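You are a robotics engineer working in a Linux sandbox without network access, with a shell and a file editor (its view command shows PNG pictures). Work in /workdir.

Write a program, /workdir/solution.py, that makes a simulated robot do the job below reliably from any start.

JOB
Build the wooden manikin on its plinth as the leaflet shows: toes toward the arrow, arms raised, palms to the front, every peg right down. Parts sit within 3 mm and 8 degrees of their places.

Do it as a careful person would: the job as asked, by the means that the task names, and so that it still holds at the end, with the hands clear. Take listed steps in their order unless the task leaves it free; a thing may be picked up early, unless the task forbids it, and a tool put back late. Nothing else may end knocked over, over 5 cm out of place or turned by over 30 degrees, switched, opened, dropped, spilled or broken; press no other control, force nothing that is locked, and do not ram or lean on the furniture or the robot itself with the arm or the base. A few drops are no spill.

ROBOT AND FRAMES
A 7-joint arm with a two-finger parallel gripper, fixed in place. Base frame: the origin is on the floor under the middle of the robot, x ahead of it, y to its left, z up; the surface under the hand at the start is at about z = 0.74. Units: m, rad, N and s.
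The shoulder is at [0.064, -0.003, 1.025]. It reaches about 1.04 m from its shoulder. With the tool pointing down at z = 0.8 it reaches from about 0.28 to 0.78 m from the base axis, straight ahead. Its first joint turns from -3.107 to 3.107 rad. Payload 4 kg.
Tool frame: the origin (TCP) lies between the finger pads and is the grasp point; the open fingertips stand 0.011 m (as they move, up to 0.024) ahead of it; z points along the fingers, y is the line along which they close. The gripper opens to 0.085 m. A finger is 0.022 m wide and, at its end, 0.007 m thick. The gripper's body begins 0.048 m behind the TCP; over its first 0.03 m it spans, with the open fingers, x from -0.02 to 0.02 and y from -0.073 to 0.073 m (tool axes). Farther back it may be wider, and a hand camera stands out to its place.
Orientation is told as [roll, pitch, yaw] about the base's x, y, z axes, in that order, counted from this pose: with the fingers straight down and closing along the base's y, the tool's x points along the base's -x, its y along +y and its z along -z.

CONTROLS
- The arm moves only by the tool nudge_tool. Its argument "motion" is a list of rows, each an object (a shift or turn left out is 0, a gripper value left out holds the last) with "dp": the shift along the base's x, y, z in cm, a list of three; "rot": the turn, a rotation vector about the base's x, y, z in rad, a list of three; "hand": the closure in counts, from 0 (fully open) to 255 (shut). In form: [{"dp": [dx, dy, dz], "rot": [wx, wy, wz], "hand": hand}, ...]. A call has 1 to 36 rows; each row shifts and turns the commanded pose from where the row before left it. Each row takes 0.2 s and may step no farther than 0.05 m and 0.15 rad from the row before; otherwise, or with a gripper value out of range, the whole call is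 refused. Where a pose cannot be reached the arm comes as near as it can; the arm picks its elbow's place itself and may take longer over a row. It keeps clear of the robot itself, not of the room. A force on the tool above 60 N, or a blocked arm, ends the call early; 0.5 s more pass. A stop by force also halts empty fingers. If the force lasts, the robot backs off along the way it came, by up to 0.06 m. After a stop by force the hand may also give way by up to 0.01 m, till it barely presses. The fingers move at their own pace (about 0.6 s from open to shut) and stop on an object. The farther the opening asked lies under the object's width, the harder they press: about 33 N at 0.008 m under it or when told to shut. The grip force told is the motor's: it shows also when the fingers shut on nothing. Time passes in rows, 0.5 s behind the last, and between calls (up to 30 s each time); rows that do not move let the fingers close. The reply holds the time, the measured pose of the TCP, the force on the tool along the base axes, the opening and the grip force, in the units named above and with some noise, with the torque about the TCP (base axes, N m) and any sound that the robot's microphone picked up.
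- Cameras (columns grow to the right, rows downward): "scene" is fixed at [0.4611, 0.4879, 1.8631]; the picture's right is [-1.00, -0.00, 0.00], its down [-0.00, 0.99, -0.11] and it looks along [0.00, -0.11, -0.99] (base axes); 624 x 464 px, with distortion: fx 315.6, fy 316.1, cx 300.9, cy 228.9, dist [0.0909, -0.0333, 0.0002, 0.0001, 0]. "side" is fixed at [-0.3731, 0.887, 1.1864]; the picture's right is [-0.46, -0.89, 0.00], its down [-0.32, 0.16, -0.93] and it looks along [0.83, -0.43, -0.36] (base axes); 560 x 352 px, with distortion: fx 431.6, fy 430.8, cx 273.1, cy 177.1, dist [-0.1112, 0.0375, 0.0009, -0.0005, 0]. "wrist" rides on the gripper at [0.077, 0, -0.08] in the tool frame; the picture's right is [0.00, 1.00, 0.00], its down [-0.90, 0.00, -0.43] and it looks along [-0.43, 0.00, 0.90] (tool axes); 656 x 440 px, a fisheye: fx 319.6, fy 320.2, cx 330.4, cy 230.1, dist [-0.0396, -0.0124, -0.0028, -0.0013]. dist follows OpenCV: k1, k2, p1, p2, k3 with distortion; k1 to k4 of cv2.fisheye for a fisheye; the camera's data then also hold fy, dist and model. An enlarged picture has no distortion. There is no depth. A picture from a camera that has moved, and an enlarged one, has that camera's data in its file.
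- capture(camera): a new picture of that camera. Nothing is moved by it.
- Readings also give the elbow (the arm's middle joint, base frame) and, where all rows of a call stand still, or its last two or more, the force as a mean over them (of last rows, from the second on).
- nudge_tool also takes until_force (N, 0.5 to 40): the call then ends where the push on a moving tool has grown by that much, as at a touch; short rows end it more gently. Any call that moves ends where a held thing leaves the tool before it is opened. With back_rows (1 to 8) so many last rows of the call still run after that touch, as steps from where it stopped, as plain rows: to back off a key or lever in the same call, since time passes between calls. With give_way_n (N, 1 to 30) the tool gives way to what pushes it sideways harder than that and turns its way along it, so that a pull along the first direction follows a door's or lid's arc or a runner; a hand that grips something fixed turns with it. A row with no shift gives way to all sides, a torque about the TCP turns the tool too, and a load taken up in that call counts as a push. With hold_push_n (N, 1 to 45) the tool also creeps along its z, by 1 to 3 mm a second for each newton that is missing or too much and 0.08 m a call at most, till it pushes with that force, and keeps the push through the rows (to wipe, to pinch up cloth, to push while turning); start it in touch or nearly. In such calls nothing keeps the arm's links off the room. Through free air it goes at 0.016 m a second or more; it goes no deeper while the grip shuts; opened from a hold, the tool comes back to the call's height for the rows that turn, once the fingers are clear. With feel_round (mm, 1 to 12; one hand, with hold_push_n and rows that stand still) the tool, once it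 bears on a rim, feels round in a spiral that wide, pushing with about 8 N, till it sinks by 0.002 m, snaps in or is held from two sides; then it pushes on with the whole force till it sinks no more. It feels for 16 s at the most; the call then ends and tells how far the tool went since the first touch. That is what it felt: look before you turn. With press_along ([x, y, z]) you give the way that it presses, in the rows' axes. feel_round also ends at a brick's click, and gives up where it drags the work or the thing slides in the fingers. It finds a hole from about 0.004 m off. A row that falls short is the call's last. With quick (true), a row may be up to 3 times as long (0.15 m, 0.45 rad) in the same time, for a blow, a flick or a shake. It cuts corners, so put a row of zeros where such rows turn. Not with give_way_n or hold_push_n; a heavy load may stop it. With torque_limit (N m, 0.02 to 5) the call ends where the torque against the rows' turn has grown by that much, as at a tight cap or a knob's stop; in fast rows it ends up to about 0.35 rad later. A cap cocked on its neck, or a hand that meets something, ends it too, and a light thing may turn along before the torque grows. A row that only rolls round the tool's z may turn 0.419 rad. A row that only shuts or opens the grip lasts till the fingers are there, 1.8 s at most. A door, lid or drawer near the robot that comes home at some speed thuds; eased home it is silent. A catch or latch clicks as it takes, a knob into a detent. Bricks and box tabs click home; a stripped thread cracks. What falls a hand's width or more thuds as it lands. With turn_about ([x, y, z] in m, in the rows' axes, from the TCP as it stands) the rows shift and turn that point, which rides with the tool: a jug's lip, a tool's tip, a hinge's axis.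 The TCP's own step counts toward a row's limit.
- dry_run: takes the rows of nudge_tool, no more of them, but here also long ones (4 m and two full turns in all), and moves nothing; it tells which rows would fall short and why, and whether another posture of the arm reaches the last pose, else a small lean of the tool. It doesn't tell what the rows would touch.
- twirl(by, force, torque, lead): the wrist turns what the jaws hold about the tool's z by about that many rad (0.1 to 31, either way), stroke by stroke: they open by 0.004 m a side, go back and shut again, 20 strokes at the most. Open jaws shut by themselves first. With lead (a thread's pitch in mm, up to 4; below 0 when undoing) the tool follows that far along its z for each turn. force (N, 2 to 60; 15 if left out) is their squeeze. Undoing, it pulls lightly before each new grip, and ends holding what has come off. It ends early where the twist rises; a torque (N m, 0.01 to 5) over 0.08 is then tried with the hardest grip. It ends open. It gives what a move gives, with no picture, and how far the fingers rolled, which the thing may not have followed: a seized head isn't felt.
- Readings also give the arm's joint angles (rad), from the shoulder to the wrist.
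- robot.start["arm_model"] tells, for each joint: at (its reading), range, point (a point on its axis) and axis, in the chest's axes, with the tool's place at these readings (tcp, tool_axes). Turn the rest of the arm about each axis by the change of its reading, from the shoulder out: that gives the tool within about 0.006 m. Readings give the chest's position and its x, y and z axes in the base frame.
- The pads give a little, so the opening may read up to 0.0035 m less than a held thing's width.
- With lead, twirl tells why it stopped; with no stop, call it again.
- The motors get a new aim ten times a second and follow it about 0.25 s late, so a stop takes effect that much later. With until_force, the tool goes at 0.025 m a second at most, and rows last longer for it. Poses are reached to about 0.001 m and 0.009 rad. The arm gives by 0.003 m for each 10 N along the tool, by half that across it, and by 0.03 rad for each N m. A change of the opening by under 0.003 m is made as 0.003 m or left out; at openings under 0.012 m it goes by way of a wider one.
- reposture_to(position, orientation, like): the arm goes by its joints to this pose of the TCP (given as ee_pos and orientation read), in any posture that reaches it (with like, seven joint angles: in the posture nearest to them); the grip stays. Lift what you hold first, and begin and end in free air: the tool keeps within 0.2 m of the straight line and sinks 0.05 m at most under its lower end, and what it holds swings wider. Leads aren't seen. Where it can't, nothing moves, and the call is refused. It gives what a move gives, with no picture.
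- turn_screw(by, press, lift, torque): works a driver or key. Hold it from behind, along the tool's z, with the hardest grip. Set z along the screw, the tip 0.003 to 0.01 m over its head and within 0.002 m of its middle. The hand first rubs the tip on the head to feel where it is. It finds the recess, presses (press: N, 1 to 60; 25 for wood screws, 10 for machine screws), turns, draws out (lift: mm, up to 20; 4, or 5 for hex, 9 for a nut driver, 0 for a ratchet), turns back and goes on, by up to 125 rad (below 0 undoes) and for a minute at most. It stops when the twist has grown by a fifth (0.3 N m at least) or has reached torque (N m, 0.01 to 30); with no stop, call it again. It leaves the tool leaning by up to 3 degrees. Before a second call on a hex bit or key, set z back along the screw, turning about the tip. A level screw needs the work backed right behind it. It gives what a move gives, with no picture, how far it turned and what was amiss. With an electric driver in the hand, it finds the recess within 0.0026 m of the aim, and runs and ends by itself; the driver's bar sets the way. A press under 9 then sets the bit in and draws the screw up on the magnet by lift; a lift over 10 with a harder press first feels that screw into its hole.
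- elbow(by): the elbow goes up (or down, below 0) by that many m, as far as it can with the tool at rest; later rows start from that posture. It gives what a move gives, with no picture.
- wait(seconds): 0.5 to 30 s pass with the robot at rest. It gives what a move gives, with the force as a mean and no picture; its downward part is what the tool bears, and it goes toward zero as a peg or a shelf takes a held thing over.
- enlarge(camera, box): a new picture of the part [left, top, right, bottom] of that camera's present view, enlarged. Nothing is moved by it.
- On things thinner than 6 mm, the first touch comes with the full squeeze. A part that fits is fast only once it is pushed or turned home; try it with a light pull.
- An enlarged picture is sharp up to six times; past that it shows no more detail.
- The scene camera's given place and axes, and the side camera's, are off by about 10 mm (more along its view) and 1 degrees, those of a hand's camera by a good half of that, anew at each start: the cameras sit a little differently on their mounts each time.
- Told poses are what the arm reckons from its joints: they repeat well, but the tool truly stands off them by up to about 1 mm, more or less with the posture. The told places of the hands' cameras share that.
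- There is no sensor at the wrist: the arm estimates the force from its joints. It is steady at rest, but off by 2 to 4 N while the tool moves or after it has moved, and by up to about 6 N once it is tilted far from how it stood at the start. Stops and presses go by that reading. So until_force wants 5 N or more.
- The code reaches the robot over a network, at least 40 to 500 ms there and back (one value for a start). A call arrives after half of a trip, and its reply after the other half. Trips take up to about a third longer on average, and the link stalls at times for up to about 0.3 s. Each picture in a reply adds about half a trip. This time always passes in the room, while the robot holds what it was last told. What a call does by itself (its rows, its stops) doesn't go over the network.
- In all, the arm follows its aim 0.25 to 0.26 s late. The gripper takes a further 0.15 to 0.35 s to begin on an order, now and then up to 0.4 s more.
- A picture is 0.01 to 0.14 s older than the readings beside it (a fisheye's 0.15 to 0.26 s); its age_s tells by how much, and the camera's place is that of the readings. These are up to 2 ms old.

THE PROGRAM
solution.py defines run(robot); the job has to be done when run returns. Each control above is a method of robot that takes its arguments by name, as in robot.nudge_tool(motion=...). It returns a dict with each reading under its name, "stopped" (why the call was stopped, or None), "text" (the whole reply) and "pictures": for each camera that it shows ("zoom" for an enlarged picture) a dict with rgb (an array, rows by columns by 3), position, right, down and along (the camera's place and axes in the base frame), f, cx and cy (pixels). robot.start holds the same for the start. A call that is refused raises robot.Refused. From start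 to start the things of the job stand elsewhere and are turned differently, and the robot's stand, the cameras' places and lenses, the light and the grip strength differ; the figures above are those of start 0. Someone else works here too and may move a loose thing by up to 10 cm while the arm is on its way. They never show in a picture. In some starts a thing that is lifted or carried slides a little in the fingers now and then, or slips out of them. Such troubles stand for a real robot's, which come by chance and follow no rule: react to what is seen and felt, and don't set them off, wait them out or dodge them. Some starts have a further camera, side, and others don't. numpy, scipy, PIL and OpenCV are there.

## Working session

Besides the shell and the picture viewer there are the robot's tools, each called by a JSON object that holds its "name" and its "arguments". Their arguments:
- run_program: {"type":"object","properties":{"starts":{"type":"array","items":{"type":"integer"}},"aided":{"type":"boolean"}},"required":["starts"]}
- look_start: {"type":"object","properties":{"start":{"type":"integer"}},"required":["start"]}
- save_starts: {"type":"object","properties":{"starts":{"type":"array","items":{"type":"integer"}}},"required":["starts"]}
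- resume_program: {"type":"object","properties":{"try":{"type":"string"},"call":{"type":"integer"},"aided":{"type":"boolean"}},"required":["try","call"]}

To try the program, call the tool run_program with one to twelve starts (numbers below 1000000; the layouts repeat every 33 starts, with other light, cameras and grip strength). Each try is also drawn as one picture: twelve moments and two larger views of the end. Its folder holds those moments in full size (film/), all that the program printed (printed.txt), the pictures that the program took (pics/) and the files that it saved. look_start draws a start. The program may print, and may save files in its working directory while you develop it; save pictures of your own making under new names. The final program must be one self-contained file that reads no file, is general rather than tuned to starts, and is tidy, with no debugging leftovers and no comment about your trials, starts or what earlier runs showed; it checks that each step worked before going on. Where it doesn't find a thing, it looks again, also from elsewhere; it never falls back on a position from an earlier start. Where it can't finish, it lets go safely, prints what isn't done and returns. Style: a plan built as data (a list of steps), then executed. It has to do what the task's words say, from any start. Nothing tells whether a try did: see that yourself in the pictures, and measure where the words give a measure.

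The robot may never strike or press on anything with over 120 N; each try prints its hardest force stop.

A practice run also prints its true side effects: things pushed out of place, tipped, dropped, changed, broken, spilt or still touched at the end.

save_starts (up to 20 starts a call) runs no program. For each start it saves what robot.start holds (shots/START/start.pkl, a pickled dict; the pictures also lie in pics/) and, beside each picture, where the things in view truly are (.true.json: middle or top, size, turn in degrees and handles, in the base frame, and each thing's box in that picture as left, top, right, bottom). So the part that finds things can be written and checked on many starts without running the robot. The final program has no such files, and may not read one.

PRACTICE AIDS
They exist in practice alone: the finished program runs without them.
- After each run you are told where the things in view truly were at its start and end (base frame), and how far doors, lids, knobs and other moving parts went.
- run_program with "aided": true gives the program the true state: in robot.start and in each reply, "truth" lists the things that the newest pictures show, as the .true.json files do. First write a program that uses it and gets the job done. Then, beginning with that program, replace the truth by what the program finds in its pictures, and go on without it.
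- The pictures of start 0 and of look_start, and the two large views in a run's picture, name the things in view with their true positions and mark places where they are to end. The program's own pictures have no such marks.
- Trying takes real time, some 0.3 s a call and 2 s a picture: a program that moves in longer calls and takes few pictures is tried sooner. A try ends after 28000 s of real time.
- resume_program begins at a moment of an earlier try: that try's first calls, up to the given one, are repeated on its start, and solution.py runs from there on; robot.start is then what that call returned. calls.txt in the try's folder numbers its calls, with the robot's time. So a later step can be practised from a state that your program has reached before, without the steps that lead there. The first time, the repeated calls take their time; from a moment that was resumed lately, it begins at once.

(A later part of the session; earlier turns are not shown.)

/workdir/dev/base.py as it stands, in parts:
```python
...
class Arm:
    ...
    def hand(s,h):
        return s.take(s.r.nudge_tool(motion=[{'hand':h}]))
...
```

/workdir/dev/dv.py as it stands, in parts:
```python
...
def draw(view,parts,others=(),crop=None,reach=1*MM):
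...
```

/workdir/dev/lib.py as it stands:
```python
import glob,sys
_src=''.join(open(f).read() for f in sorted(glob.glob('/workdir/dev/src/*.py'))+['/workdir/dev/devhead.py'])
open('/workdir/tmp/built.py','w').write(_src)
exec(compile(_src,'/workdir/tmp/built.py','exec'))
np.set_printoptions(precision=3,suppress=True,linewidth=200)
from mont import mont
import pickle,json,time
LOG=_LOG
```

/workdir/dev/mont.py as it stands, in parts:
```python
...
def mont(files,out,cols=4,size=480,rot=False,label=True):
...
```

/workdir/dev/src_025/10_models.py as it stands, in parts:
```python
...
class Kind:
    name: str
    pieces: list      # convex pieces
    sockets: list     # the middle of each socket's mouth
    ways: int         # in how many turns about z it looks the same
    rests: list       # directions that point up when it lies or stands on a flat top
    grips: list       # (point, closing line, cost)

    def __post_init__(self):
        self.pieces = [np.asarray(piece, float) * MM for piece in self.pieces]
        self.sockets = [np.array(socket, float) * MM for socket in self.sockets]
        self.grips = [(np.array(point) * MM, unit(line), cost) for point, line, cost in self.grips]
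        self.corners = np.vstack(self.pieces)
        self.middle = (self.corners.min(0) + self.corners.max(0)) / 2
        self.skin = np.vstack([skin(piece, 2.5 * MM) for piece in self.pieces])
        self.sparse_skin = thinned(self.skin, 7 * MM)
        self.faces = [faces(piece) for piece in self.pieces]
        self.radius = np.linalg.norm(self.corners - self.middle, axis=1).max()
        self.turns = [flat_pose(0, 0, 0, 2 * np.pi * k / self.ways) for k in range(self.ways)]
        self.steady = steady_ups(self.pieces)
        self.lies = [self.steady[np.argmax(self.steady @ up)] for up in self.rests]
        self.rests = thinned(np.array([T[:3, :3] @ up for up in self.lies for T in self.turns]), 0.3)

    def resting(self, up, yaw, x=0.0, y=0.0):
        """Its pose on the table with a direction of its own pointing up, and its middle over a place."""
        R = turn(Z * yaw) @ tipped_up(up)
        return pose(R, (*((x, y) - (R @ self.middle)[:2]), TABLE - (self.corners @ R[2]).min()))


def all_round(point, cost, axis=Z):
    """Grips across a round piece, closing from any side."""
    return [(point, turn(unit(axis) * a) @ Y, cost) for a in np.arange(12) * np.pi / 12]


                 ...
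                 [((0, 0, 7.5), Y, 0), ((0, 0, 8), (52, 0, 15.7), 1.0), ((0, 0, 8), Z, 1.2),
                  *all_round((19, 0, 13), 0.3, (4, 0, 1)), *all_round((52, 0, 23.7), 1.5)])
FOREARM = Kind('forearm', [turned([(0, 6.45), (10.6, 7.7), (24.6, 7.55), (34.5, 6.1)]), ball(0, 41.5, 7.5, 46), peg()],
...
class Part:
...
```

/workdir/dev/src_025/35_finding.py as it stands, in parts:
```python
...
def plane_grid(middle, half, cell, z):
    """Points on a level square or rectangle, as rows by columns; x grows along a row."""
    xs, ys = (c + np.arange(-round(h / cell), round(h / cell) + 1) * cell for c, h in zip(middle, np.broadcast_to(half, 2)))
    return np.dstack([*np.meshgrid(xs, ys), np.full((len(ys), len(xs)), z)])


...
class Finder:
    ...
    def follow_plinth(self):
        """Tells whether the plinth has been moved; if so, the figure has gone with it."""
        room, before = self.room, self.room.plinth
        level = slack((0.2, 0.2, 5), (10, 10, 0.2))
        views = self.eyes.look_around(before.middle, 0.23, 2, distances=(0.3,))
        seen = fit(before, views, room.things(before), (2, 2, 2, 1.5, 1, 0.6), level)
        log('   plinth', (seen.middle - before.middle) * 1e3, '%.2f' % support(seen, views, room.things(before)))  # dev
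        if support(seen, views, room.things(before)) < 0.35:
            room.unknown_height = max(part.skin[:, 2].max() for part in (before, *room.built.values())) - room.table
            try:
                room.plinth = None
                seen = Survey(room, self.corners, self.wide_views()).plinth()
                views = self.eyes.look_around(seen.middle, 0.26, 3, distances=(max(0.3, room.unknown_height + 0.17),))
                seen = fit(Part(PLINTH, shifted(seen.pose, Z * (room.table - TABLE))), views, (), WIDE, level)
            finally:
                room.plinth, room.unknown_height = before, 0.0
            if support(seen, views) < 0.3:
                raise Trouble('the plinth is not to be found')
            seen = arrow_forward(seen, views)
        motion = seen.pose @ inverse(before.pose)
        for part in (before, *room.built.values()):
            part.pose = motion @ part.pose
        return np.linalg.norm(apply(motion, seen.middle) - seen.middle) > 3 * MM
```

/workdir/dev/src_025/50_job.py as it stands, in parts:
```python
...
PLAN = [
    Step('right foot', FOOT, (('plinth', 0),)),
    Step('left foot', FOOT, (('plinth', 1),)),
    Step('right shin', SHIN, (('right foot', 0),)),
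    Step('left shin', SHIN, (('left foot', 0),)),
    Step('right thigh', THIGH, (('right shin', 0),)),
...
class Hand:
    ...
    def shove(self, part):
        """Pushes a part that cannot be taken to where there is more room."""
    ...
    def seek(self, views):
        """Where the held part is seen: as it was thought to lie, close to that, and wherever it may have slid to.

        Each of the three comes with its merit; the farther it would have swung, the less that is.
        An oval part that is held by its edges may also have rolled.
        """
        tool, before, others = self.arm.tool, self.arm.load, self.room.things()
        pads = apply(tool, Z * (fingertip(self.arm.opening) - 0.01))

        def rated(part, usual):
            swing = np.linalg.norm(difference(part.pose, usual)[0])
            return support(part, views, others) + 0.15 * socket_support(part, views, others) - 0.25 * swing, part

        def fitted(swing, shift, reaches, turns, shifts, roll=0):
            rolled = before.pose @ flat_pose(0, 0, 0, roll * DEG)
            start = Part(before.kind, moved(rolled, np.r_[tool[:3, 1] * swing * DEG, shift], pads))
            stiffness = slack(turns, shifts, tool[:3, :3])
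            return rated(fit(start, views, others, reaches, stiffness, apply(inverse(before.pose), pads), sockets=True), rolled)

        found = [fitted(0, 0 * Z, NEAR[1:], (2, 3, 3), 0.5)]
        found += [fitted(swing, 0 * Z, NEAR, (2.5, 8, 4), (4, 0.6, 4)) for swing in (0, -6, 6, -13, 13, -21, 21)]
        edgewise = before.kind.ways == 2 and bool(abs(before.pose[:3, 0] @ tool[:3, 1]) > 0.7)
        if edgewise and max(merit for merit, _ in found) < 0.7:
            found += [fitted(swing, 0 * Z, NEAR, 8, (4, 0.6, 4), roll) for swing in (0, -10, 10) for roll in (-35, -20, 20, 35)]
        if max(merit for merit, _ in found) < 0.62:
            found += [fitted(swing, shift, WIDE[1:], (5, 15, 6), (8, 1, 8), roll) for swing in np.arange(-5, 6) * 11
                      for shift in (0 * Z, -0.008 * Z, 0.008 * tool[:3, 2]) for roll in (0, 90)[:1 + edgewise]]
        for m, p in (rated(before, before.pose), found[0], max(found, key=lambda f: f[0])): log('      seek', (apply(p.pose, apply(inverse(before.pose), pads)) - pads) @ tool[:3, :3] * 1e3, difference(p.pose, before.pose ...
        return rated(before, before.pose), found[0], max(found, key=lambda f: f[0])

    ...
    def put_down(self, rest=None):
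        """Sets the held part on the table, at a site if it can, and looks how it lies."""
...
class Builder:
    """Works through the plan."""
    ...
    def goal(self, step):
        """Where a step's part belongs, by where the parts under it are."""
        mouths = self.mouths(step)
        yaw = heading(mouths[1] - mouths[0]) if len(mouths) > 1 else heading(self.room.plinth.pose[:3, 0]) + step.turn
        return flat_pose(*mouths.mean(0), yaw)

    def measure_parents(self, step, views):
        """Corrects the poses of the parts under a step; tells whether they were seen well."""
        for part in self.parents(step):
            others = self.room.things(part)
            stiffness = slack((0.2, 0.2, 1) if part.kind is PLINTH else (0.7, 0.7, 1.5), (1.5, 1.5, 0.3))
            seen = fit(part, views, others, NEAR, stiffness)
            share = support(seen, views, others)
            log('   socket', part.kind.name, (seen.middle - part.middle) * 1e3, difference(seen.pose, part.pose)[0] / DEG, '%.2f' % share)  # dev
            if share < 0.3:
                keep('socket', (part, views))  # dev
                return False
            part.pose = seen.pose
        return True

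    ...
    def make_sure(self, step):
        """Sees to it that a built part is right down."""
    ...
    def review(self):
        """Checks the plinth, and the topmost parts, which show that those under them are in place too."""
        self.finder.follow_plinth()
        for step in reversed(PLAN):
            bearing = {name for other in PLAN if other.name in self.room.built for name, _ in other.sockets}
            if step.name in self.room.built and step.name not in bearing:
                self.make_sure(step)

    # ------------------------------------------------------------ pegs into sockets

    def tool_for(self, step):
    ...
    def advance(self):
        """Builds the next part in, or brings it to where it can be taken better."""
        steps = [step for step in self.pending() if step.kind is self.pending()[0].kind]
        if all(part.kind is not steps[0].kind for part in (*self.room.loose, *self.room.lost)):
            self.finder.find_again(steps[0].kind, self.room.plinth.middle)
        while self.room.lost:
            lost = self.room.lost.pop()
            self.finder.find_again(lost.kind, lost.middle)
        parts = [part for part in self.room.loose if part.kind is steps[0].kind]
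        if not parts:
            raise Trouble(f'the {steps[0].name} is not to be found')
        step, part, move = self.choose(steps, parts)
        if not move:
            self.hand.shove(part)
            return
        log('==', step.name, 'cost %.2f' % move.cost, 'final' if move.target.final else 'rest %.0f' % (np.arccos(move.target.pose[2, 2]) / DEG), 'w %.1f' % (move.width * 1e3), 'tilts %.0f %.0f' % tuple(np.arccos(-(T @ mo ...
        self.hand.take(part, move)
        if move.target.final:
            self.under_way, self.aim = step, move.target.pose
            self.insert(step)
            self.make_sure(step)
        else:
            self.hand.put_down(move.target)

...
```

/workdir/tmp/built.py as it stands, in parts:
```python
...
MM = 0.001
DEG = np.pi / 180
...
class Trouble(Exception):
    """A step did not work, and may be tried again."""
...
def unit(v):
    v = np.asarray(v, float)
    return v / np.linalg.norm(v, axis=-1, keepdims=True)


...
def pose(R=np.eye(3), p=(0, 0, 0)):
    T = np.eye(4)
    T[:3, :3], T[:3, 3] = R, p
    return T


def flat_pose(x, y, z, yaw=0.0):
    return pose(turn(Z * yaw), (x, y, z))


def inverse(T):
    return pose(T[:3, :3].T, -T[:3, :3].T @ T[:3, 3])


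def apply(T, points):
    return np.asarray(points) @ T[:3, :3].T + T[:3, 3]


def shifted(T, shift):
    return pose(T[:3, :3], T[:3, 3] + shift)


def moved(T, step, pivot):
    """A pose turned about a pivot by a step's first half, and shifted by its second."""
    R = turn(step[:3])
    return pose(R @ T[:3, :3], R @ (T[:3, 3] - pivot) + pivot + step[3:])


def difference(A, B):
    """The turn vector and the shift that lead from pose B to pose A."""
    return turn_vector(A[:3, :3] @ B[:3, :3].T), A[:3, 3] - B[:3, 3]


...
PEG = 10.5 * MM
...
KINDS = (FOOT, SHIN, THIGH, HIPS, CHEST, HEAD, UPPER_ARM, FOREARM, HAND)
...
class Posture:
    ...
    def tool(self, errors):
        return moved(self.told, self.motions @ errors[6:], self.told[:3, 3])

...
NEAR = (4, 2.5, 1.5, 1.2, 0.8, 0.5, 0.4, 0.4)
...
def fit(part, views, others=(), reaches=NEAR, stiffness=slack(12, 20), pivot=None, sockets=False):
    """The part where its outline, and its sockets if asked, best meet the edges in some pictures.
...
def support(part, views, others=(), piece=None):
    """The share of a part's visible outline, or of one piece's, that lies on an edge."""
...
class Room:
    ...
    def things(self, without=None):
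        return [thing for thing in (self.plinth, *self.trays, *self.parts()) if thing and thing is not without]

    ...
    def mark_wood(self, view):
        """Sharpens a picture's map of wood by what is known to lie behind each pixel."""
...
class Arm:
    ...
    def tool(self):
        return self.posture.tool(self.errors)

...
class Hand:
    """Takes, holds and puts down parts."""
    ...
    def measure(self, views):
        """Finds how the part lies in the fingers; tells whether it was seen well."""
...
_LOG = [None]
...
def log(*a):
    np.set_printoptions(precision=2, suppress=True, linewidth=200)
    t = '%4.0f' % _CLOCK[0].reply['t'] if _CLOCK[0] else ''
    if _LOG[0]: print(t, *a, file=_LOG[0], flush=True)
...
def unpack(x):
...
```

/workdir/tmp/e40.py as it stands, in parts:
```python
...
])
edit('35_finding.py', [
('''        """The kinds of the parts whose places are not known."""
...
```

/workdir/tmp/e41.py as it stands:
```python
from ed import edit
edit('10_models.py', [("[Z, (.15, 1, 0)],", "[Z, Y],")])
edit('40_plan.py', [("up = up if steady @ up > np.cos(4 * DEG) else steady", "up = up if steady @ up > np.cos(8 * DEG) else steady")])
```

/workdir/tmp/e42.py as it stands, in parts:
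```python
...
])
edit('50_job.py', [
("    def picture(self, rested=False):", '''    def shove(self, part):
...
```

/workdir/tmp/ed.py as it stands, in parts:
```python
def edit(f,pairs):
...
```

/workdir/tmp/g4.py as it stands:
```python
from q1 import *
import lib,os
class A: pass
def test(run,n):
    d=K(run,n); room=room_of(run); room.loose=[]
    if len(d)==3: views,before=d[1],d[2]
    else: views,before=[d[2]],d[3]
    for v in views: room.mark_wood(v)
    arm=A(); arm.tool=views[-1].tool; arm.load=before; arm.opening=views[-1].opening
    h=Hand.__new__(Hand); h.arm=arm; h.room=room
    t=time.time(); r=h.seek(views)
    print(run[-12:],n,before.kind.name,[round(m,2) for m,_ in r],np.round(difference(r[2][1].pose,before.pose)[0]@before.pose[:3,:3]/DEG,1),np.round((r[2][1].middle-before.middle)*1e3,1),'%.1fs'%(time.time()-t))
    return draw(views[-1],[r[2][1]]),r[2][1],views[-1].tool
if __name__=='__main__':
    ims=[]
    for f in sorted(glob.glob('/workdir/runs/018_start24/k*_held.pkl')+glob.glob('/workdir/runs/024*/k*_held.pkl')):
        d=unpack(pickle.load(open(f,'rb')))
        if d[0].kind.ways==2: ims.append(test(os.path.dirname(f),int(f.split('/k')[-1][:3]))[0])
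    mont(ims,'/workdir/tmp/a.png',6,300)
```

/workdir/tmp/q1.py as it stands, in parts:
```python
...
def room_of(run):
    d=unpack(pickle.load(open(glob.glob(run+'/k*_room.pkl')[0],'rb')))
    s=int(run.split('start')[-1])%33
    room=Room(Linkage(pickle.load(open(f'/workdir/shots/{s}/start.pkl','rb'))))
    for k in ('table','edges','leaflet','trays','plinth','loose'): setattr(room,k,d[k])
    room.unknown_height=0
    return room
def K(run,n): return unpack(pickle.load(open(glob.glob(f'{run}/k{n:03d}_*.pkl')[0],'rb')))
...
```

View /workdir/tmp/a.png

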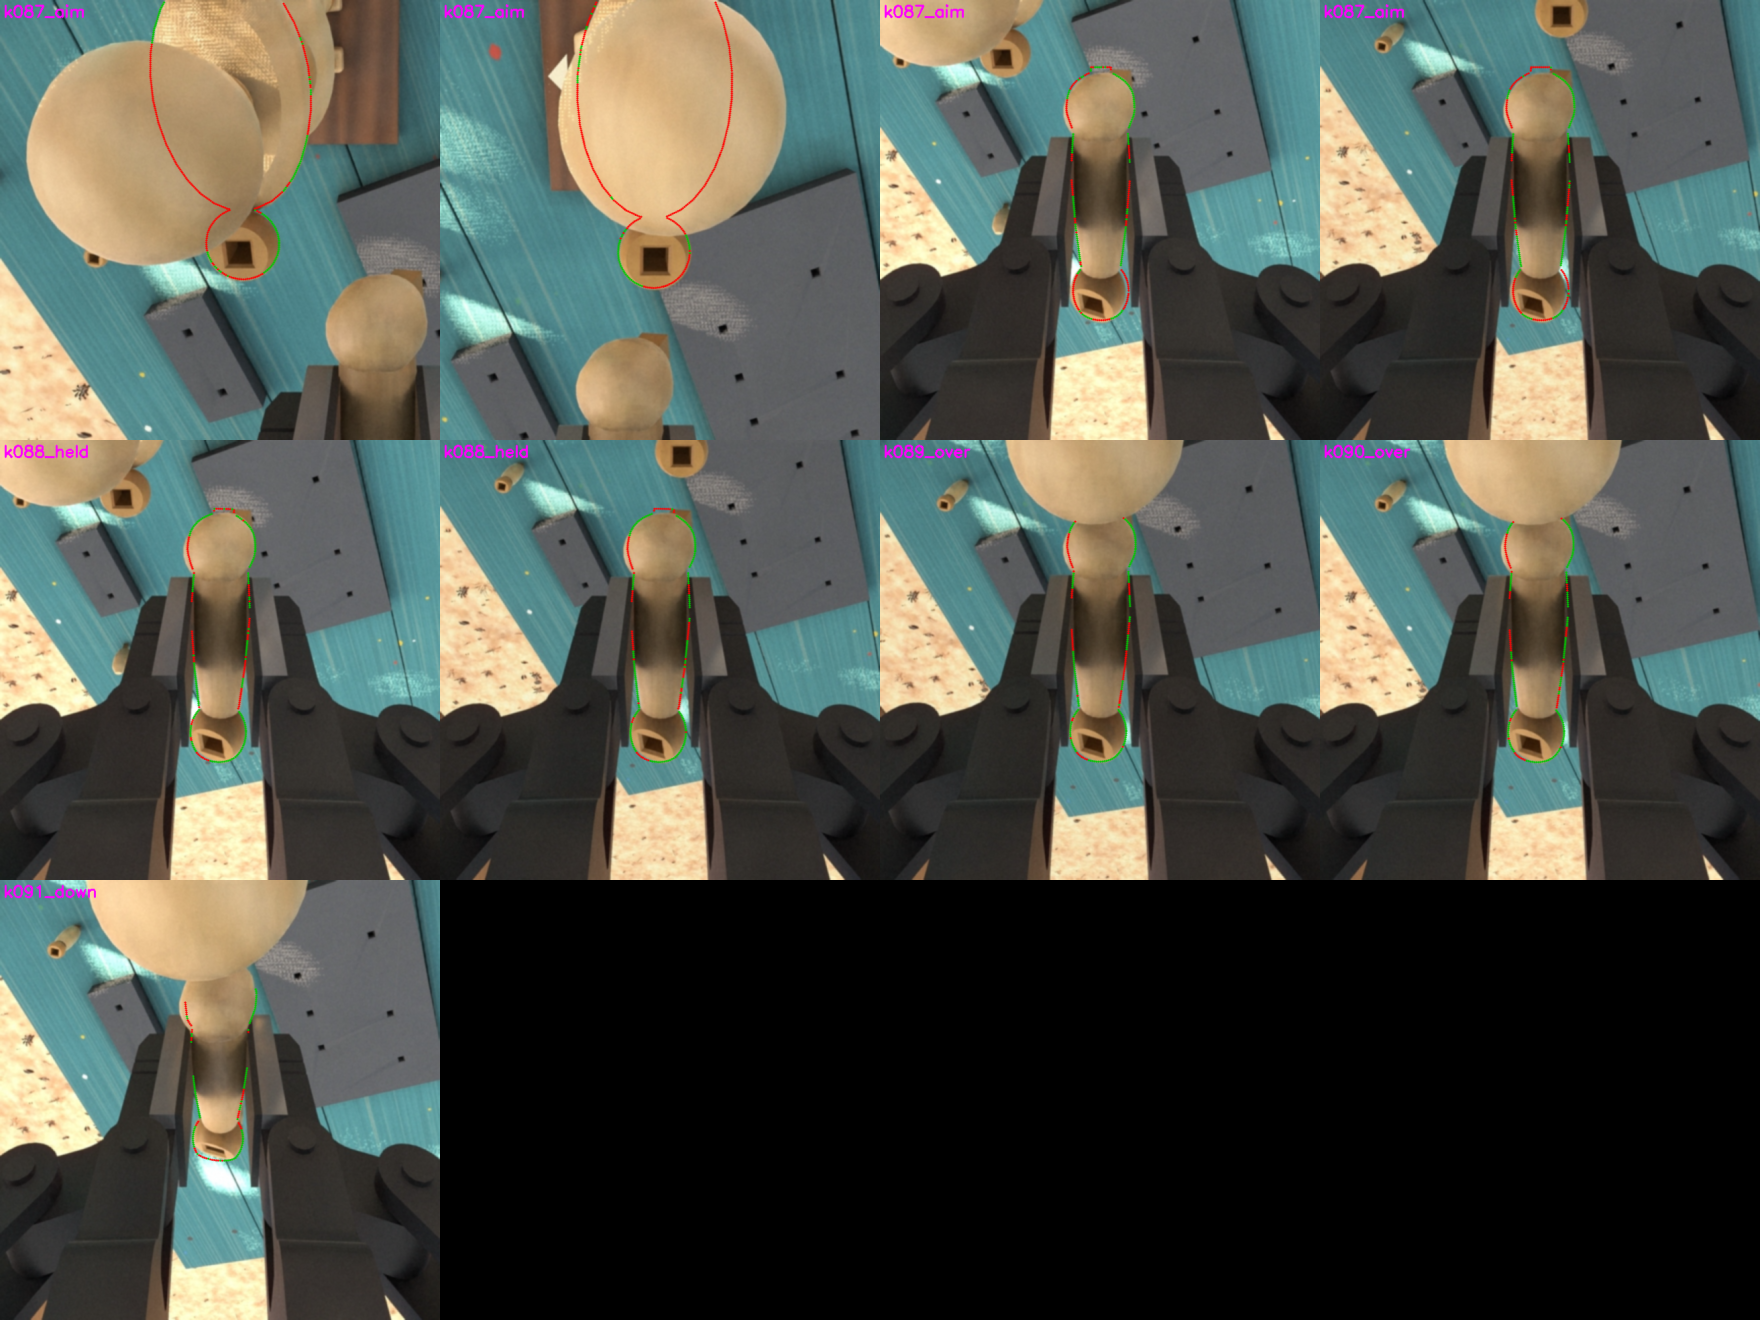

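```bash
cd /workdir/tmp && python3 - <<'E'
from ed import edit
edit('10_models.py',[
("    grips: list       # (point, closing line, cost)\n","    grips: list       # (point, closing line, cost)\n    spindle: tuple = ((0, 0, 0), Z)     # the point and line about which it may roll in the fingers\n"),
("*all_round((19, 0, 13), 0.3, (4, 0, 1)), *all_round((52, 0, 23.7), 1.5)])","*all_round((19, 0, 13), 0.3, (4, 0, 1)), *all_round((52, 0, 23.7), 1.5)],\n                 ((19, 0, 13), (4, 0, 1)))"),
('''    def resting(self, up''','''    def rolled(self, angle):
        return moved(np.eye(4), np.r_[unit(self.spindle[1]) * angle, 0, 0, 0], np.array(self.spindle[0]) * MM)

    def resting(self, up'''),
])
edit('50_job.py',[
("rolled = before.pose @ flat_pose(0, 0, 0, roll * DEG)","rolled = before.pose @ before.kind.rolled(roll * DEG)"),
("        An oval part that is held by its edges may also have rolled.","        It may also have rolled, and an oval part that was held by its edges may lie flat by now."),
(("        edgewise = before.kind.ways == 2","        if max(merit for merit, _ in found) < 0.62:"),
'''        if before.kind.ways < 4 and max(merit for merit, _ in found) < 0.8:
            found += [fitted(swing, 0 * Z, NEAR, 8, (4, 0.6, 4), roll)
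                      for swing in (0, -10, 10) for roll in (-35, -22, -11, 11, 22, 35)]
'''),
('''        if max(merit for merit, _ in found) < 0.62:
''','''        if max(merit for merit, _ in found) < 0.62:
            edgewise = before.kind.ways == 2 and abs(before.pose[:3, 0] @ tool[:3, 1]) > 0.7
'''),
("for roll in (0, 90)[:1 + edgewise]]","for roll in ((0, 90) if edgewise else (0,))]"),
('''            seen = fit(part, views, others, NEAR, stiffness)
            share = support(seen, views, others)
            log('   socket',''','''            found = [fit(part, views, others, NEAR, stiffness)]
            if support(found[0], views, others) < 0.55:
                found += [fit(Part(part.kind, shifted(part.pose, shift)), views, others, NEAR[2:], stiffness)
                          for shift in plane_grid((0, 0), 5 * MM, 2.5 * MM, 0).reshape(-1, 3)]
            share, seen = max(((support(p, views, others), p) for p in found), key=lambda f: f[0])
            log('   socket','''),
('''        if not parts:
            raise Trouble(f'the {steps[0].name} is not to be found')
''','''        if not parts:
            return self.look_in_place(steps)
'''),
('''        if not move:
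            self.hand.shove(part)
            return
''','''        if not move:
            return self.hand.shove(part)
'''),
('''            self.make_sure(step)
        else:
            self.hand.put_down(move.target)
''','''            return self.make_sure(step)
        return self.hand.put_down(move.target)

    def look_in_place(self, steps):
        """A part that is nowhere on the table may be in its place after all."""
        for step in steps:
            self.room.built[step.name] = Part(step.kind, self.goal(step))
            with suppress(Trouble):
                return self.make_sure(step)
            self.room.built.pop(step.name, None)
        raise Trouble(f'the {steps[0].name} is not to be found')
'''),
])
edit('35_finding.py',[
(("        motion = seen.pose @ inverse(before.pose)",""),
'''        spin, shift = difference(seen.pose, before.pose)
        if np.linalg.norm(shift[:2]) < 2.5 * MM and abs(spin[2]) < 2 * DEG:
            return False
        for part in (*room.built.values(), before):
            part.pose = moved(part.pose, np.r_[0, 0, spin[2], shift[:2], 0], before.pose[:3, 3])
        return True
'''),
])
E
cat > g6.py <<'E'
from q1 import *
import g4,os
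ims=[]
for run,n in (('025_start153',88),('025_start153',89),('025_start153',91),('024_start118',76),('018_start24',96),('025_start153',7)):
    run='/workdir/runs/'+run; d=K(run,n)
    if len(d)==4: pass
    ims.append(g4.test(run,n)[0])
run='/workdir/runs/025_start162'; room=room_of(run)
part,views=K(run,80); room.loose=[]
room.built={'left upper arm':part,'left forearm':K(run,81)[1]}
for v in views: room.mark_wood(v)
B=Builder.__new__(Builder); B.room=room; p0=part.middle; t=time.time()
print(B.measure_parents(PLAN[12],views),(part.middle-p0)*1e3,support(part,views,room.things(part)),time.time()-t)
ims+=[draw(v,[part]) for v in views]
mont(ims,'/workdir/tmp/a.png',4,400)
E
python3 g6.py 2>&1 | sed 's/np.float64//g' | tail
```

```text
025_start153 88 upper arm [(0.36), (0.44), (0.65)] [21.4 -0.2  5.6] [1.9 0.5 0.6] 3.0s
025_start153 89 upper arm [(0.57), (0.59), (0.82)] [19.2  0.9  5.9] [1.7 1.  0.7] 1.7s
025_start153 91 upper arm [(0.54), (0.52), (0.61)] [11.5  2.9  3.5] [0.2 2.4 2.6] 3.0s
024_start118 76 hand [(0.2), (0.37), (0.71)] [-2.1  2.5 31.6] [-0.  -0.1  0.8] 1.3s
/018_start24 96 hand [(0.23), (0.23), (0.65)] [ 4.6 -8.2 93.7] [-1.   5.   4.5] 2.4s
025_start153 7 foot [(0.75), (0.77), (0.84)] [ 1.3  0.7 -1.2] [-1.   0.2 -1.5] 0.5s
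True [-0.34  2.88  0.4 ] 0.7469267112202014 1.4563896656036377
```

View /workdir/tmp/a.png

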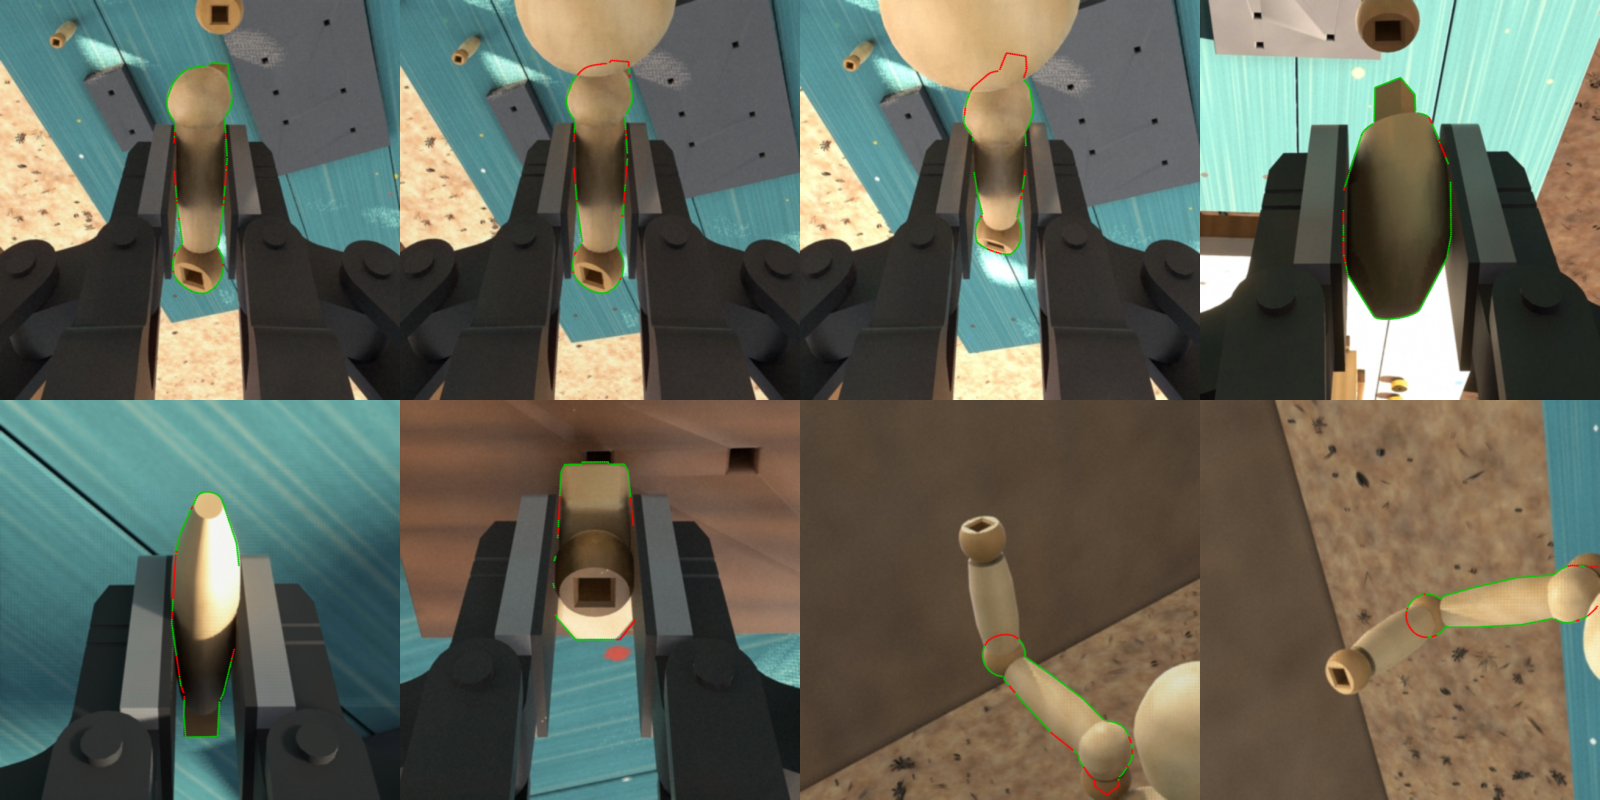

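```bash
cd /workdir/tmp && cat > g7.py <<'E'
import os; os.environ['OMP_NUM_THREADS']=os.environ['OPENBLAS_NUM_THREADS']='1'
from q1 import *
import g4
n=0
for run in sorted(glob.glob(f'/workdir/runs/{sys.argv[1]}_*')):
    room=room_of(run); fs=sorted(glob.glob(run+'/k*.pkl'))
    for i,f in enumerate(fs):
        if not f.endswith('aim.pkl'): continue
        name,parents,sockets,held,load,things=unpack(pickle.load(open(f,'rb')))
        if load.kind.ways==4: continue
        nxt=[g for g in fs[i+1:i+4] if g.endswith('over.pkl')]
        if not nxt: continue
        o=unpack(pickle.load(open(nxt[0],'rb'))); old=inverse(o[2].tool)@o[3].pose
        room.loose=[p for p in things if p.kind in KINDS]; room.plinth=things[0]
        for v in held: room.mark_wood(v)
        arm=g4.A(); arm.tool=held[-1].tool; arm.load=load; arm.opening=held[-1].opening; arm.held=Part(load.kind,inverse(arm.tool)@load.pose)
        h=Hand.__new__(Hand); h.arm=arm; h.room=room
        h.measure(held); n+=1
        d=(apply(arm.held.pose,-Z*PEG)-apply(old,-Z*PEG))@old[:3,:3]*1e3; r=difference(arm.held.pose,old)[0]@old[:3,:3]/DEG
        if np.linalg.norm(d[:2])>.5 or np.abs(r).max()>2: print(run[-12:],f[-12:-8],name,np.round(d,1),np.round(r,1),flush=True)
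print(n)
E
python3 g7.py 024 > g7a.txt 2>&1 & sleep 3; python3 g7.py 025; wait; cat g7a.txt
```

```text
025_start153 k087 left upper arm [-0.7  5.7  1.8] [19.2  0.9  5.9]
025_start157 k056 left upper arm [-0.   3.1  0.2] [10.  -0.1  3. ]
025_start160 k077 left hand [ 0.1  0.1 -0.3] [0.1 1.1 4.3]
84
024_start118 k075 right hand [-1.  -0.9  1.2] [ 0.1  0.7 29.2]
79
```

```bash
cd /workdir/tmp && cat > g8.py <<'E'
from q1 import *
import g4,lib
lib._LOG[0]=sys.stdout
ims=[]
for run,n in (('025_start157',56),('025_start160',77)):
    run='/workdir/runs/'+run; room=room_of(run)
    name,parents,sockets,held,load,things=K(run,n)
    room.loose=[p for p in things if p.kind in KINDS]; room.plinth=things[0]
    for v in held: room.mark_wood(v)
    arm=g4.A(); arm.tool=held[-1].tool; arm.load=load; arm.opening=held[-1].opening; arm.held=Part(load.kind,inverse(arm.tool)@load.pose)
    h=Hand.__new__(Hand); h.arm=arm; h.room=room
    h.measure(held)
    fs=sorted(glob.glob(run+'/k*.pkl')); o=unpack(pickle.load(open([g for g in fs[n:n+4] if g.endswith('over.pkl')][0],'rb')))
    ims+=[draw(held[-1],[Part(load.kind,arm.tool@T)],things,crop=20) for T in (inverse(o[2].tool)@o[3].pose,arm.held.pose)]
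mont(ims,'/workdir/tmp/a.png',4,450)
E
python3 g8.py; grep -A26 "== left upper arm" ../runs/025_start157/log.txt | grep -v repost | cut -c1-110 | tail -22
```

```text
       seek [ 0. -0. -0.] [0. 0. 0.] 0.56
       seek [0.01 0.04 0.3 ] [-1.54 -0.32  0.08] 0.60
       seek [-0.03 -0.29  0.39] [-11.64  -0.41  -3.03] 0.67
       seek [ 0.  0. -0.] [0. 0. 0.] 0.34
       seek [-0.43  0.6  -0.18] [ 0.68  0.93 -1.2 ] 0.51
       seek [-1.13  0.76 -0.35] [ 0.58  0.41 -7.5 ] 0.72
1076    open 6.2 [ 0.29 -0.36 -1.3 ]
1078    closed 16.3 for 16.2 [0.9 0.1 0.4] 29.6
1096       seek [ 0. -0. -0.] [0. 0. 0.] 0.56
1096       seek [0.01 0.04 0.31] [-1.62 -0.33  0.06] 0.60
1096       seek [-0.11 -0.16  0.82] [-8.88 -1.23 -2.05] 0.62
1096    socket chest [-0.33 -0.07  0.35] [ 1.04  0.17 -0.33] 0.82
1112    lined up 3 [ 0.22 -0.01 -0.29] [ 0.29  0.07 -0.12]
1112       seek [0. 0. 0.] [0. 0. 0.] 0.39
1112       seek [0.42 0.15 0.44] [-0.45  3.14 -0.08] 0.53
1112       seek [ 3.45 -0.15  0.  ] [-3.39  2.06 -1.13] 0.88
1112    slid? 3.9 mm, 0.39 -> 0.88
1120       seek [0. 0. 0.] [0. 0. 0.] 0.90
1120       seek [ 0.08 -0.15 -0.03] [-6.04 -0.13 -1.56] 0.99
1120       seek [ 0.08 -0.18  0.01] [-7.45 -0.24 -1.93] 1.01
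1120    socket chest [0.27 0.01 0.36] [0.52 0.36 0.19] 0.79
1130    lined up 2 [-0.38 -0.18  0.19] [-0.33 -0.04 -0.21]
1133    down to -0.2 [-1.8  0.2  4. ]
1134       seek [0. 0. 0.] [0. 0. 0.] 0.72
1134       seek [ 0.14 -0.   -0.07] [-1.08  1.98 -0.6 ] 0.98
1134       seek [ 0.15 -0.   -0.08] [-1.21  1.97 -0.63] 0.98
1134    slid? 1.0 mm, 0.72 -> 0.98
1134    miss [-0.18 -0.21 -0.36]
```

View /workdir/tmp/a.png

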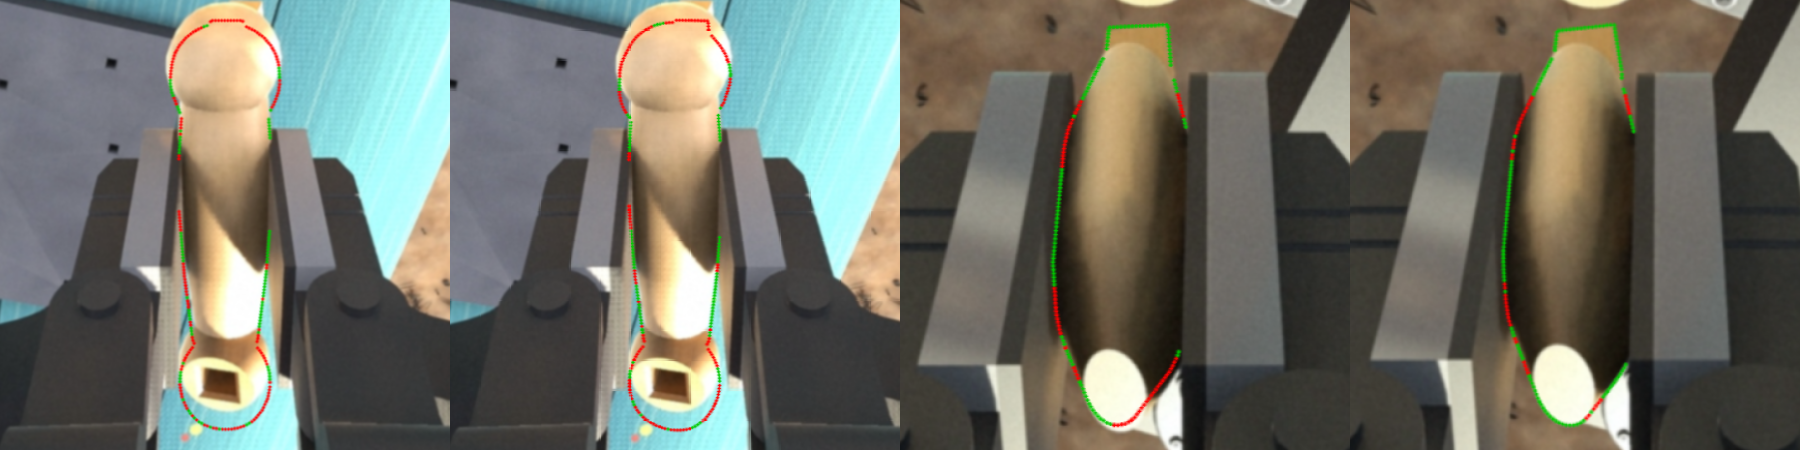

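```bash
cd /workdir && sed -i "/log('      reposture', np.array(like)/d" dev/src/30_arm.py && cp -r dev/src dev/src_026; cat dev/src/*.py dev/devhead.py > solution.py; python3 -c "import ast;ast.parse(open('solution.py').read())"; cd tmp; timeout 560 python3 u2.py 9 d 1 > m3.txt 2>&1; grep -E "HIT|TROUBLE|END|Error|Traceback" m3.txt | head
```

```text
 324 TROUBLE the foot slipped out of the fingers
 346 TROUBLE the left foot is not in its place
1116 END [] cpu 337
```

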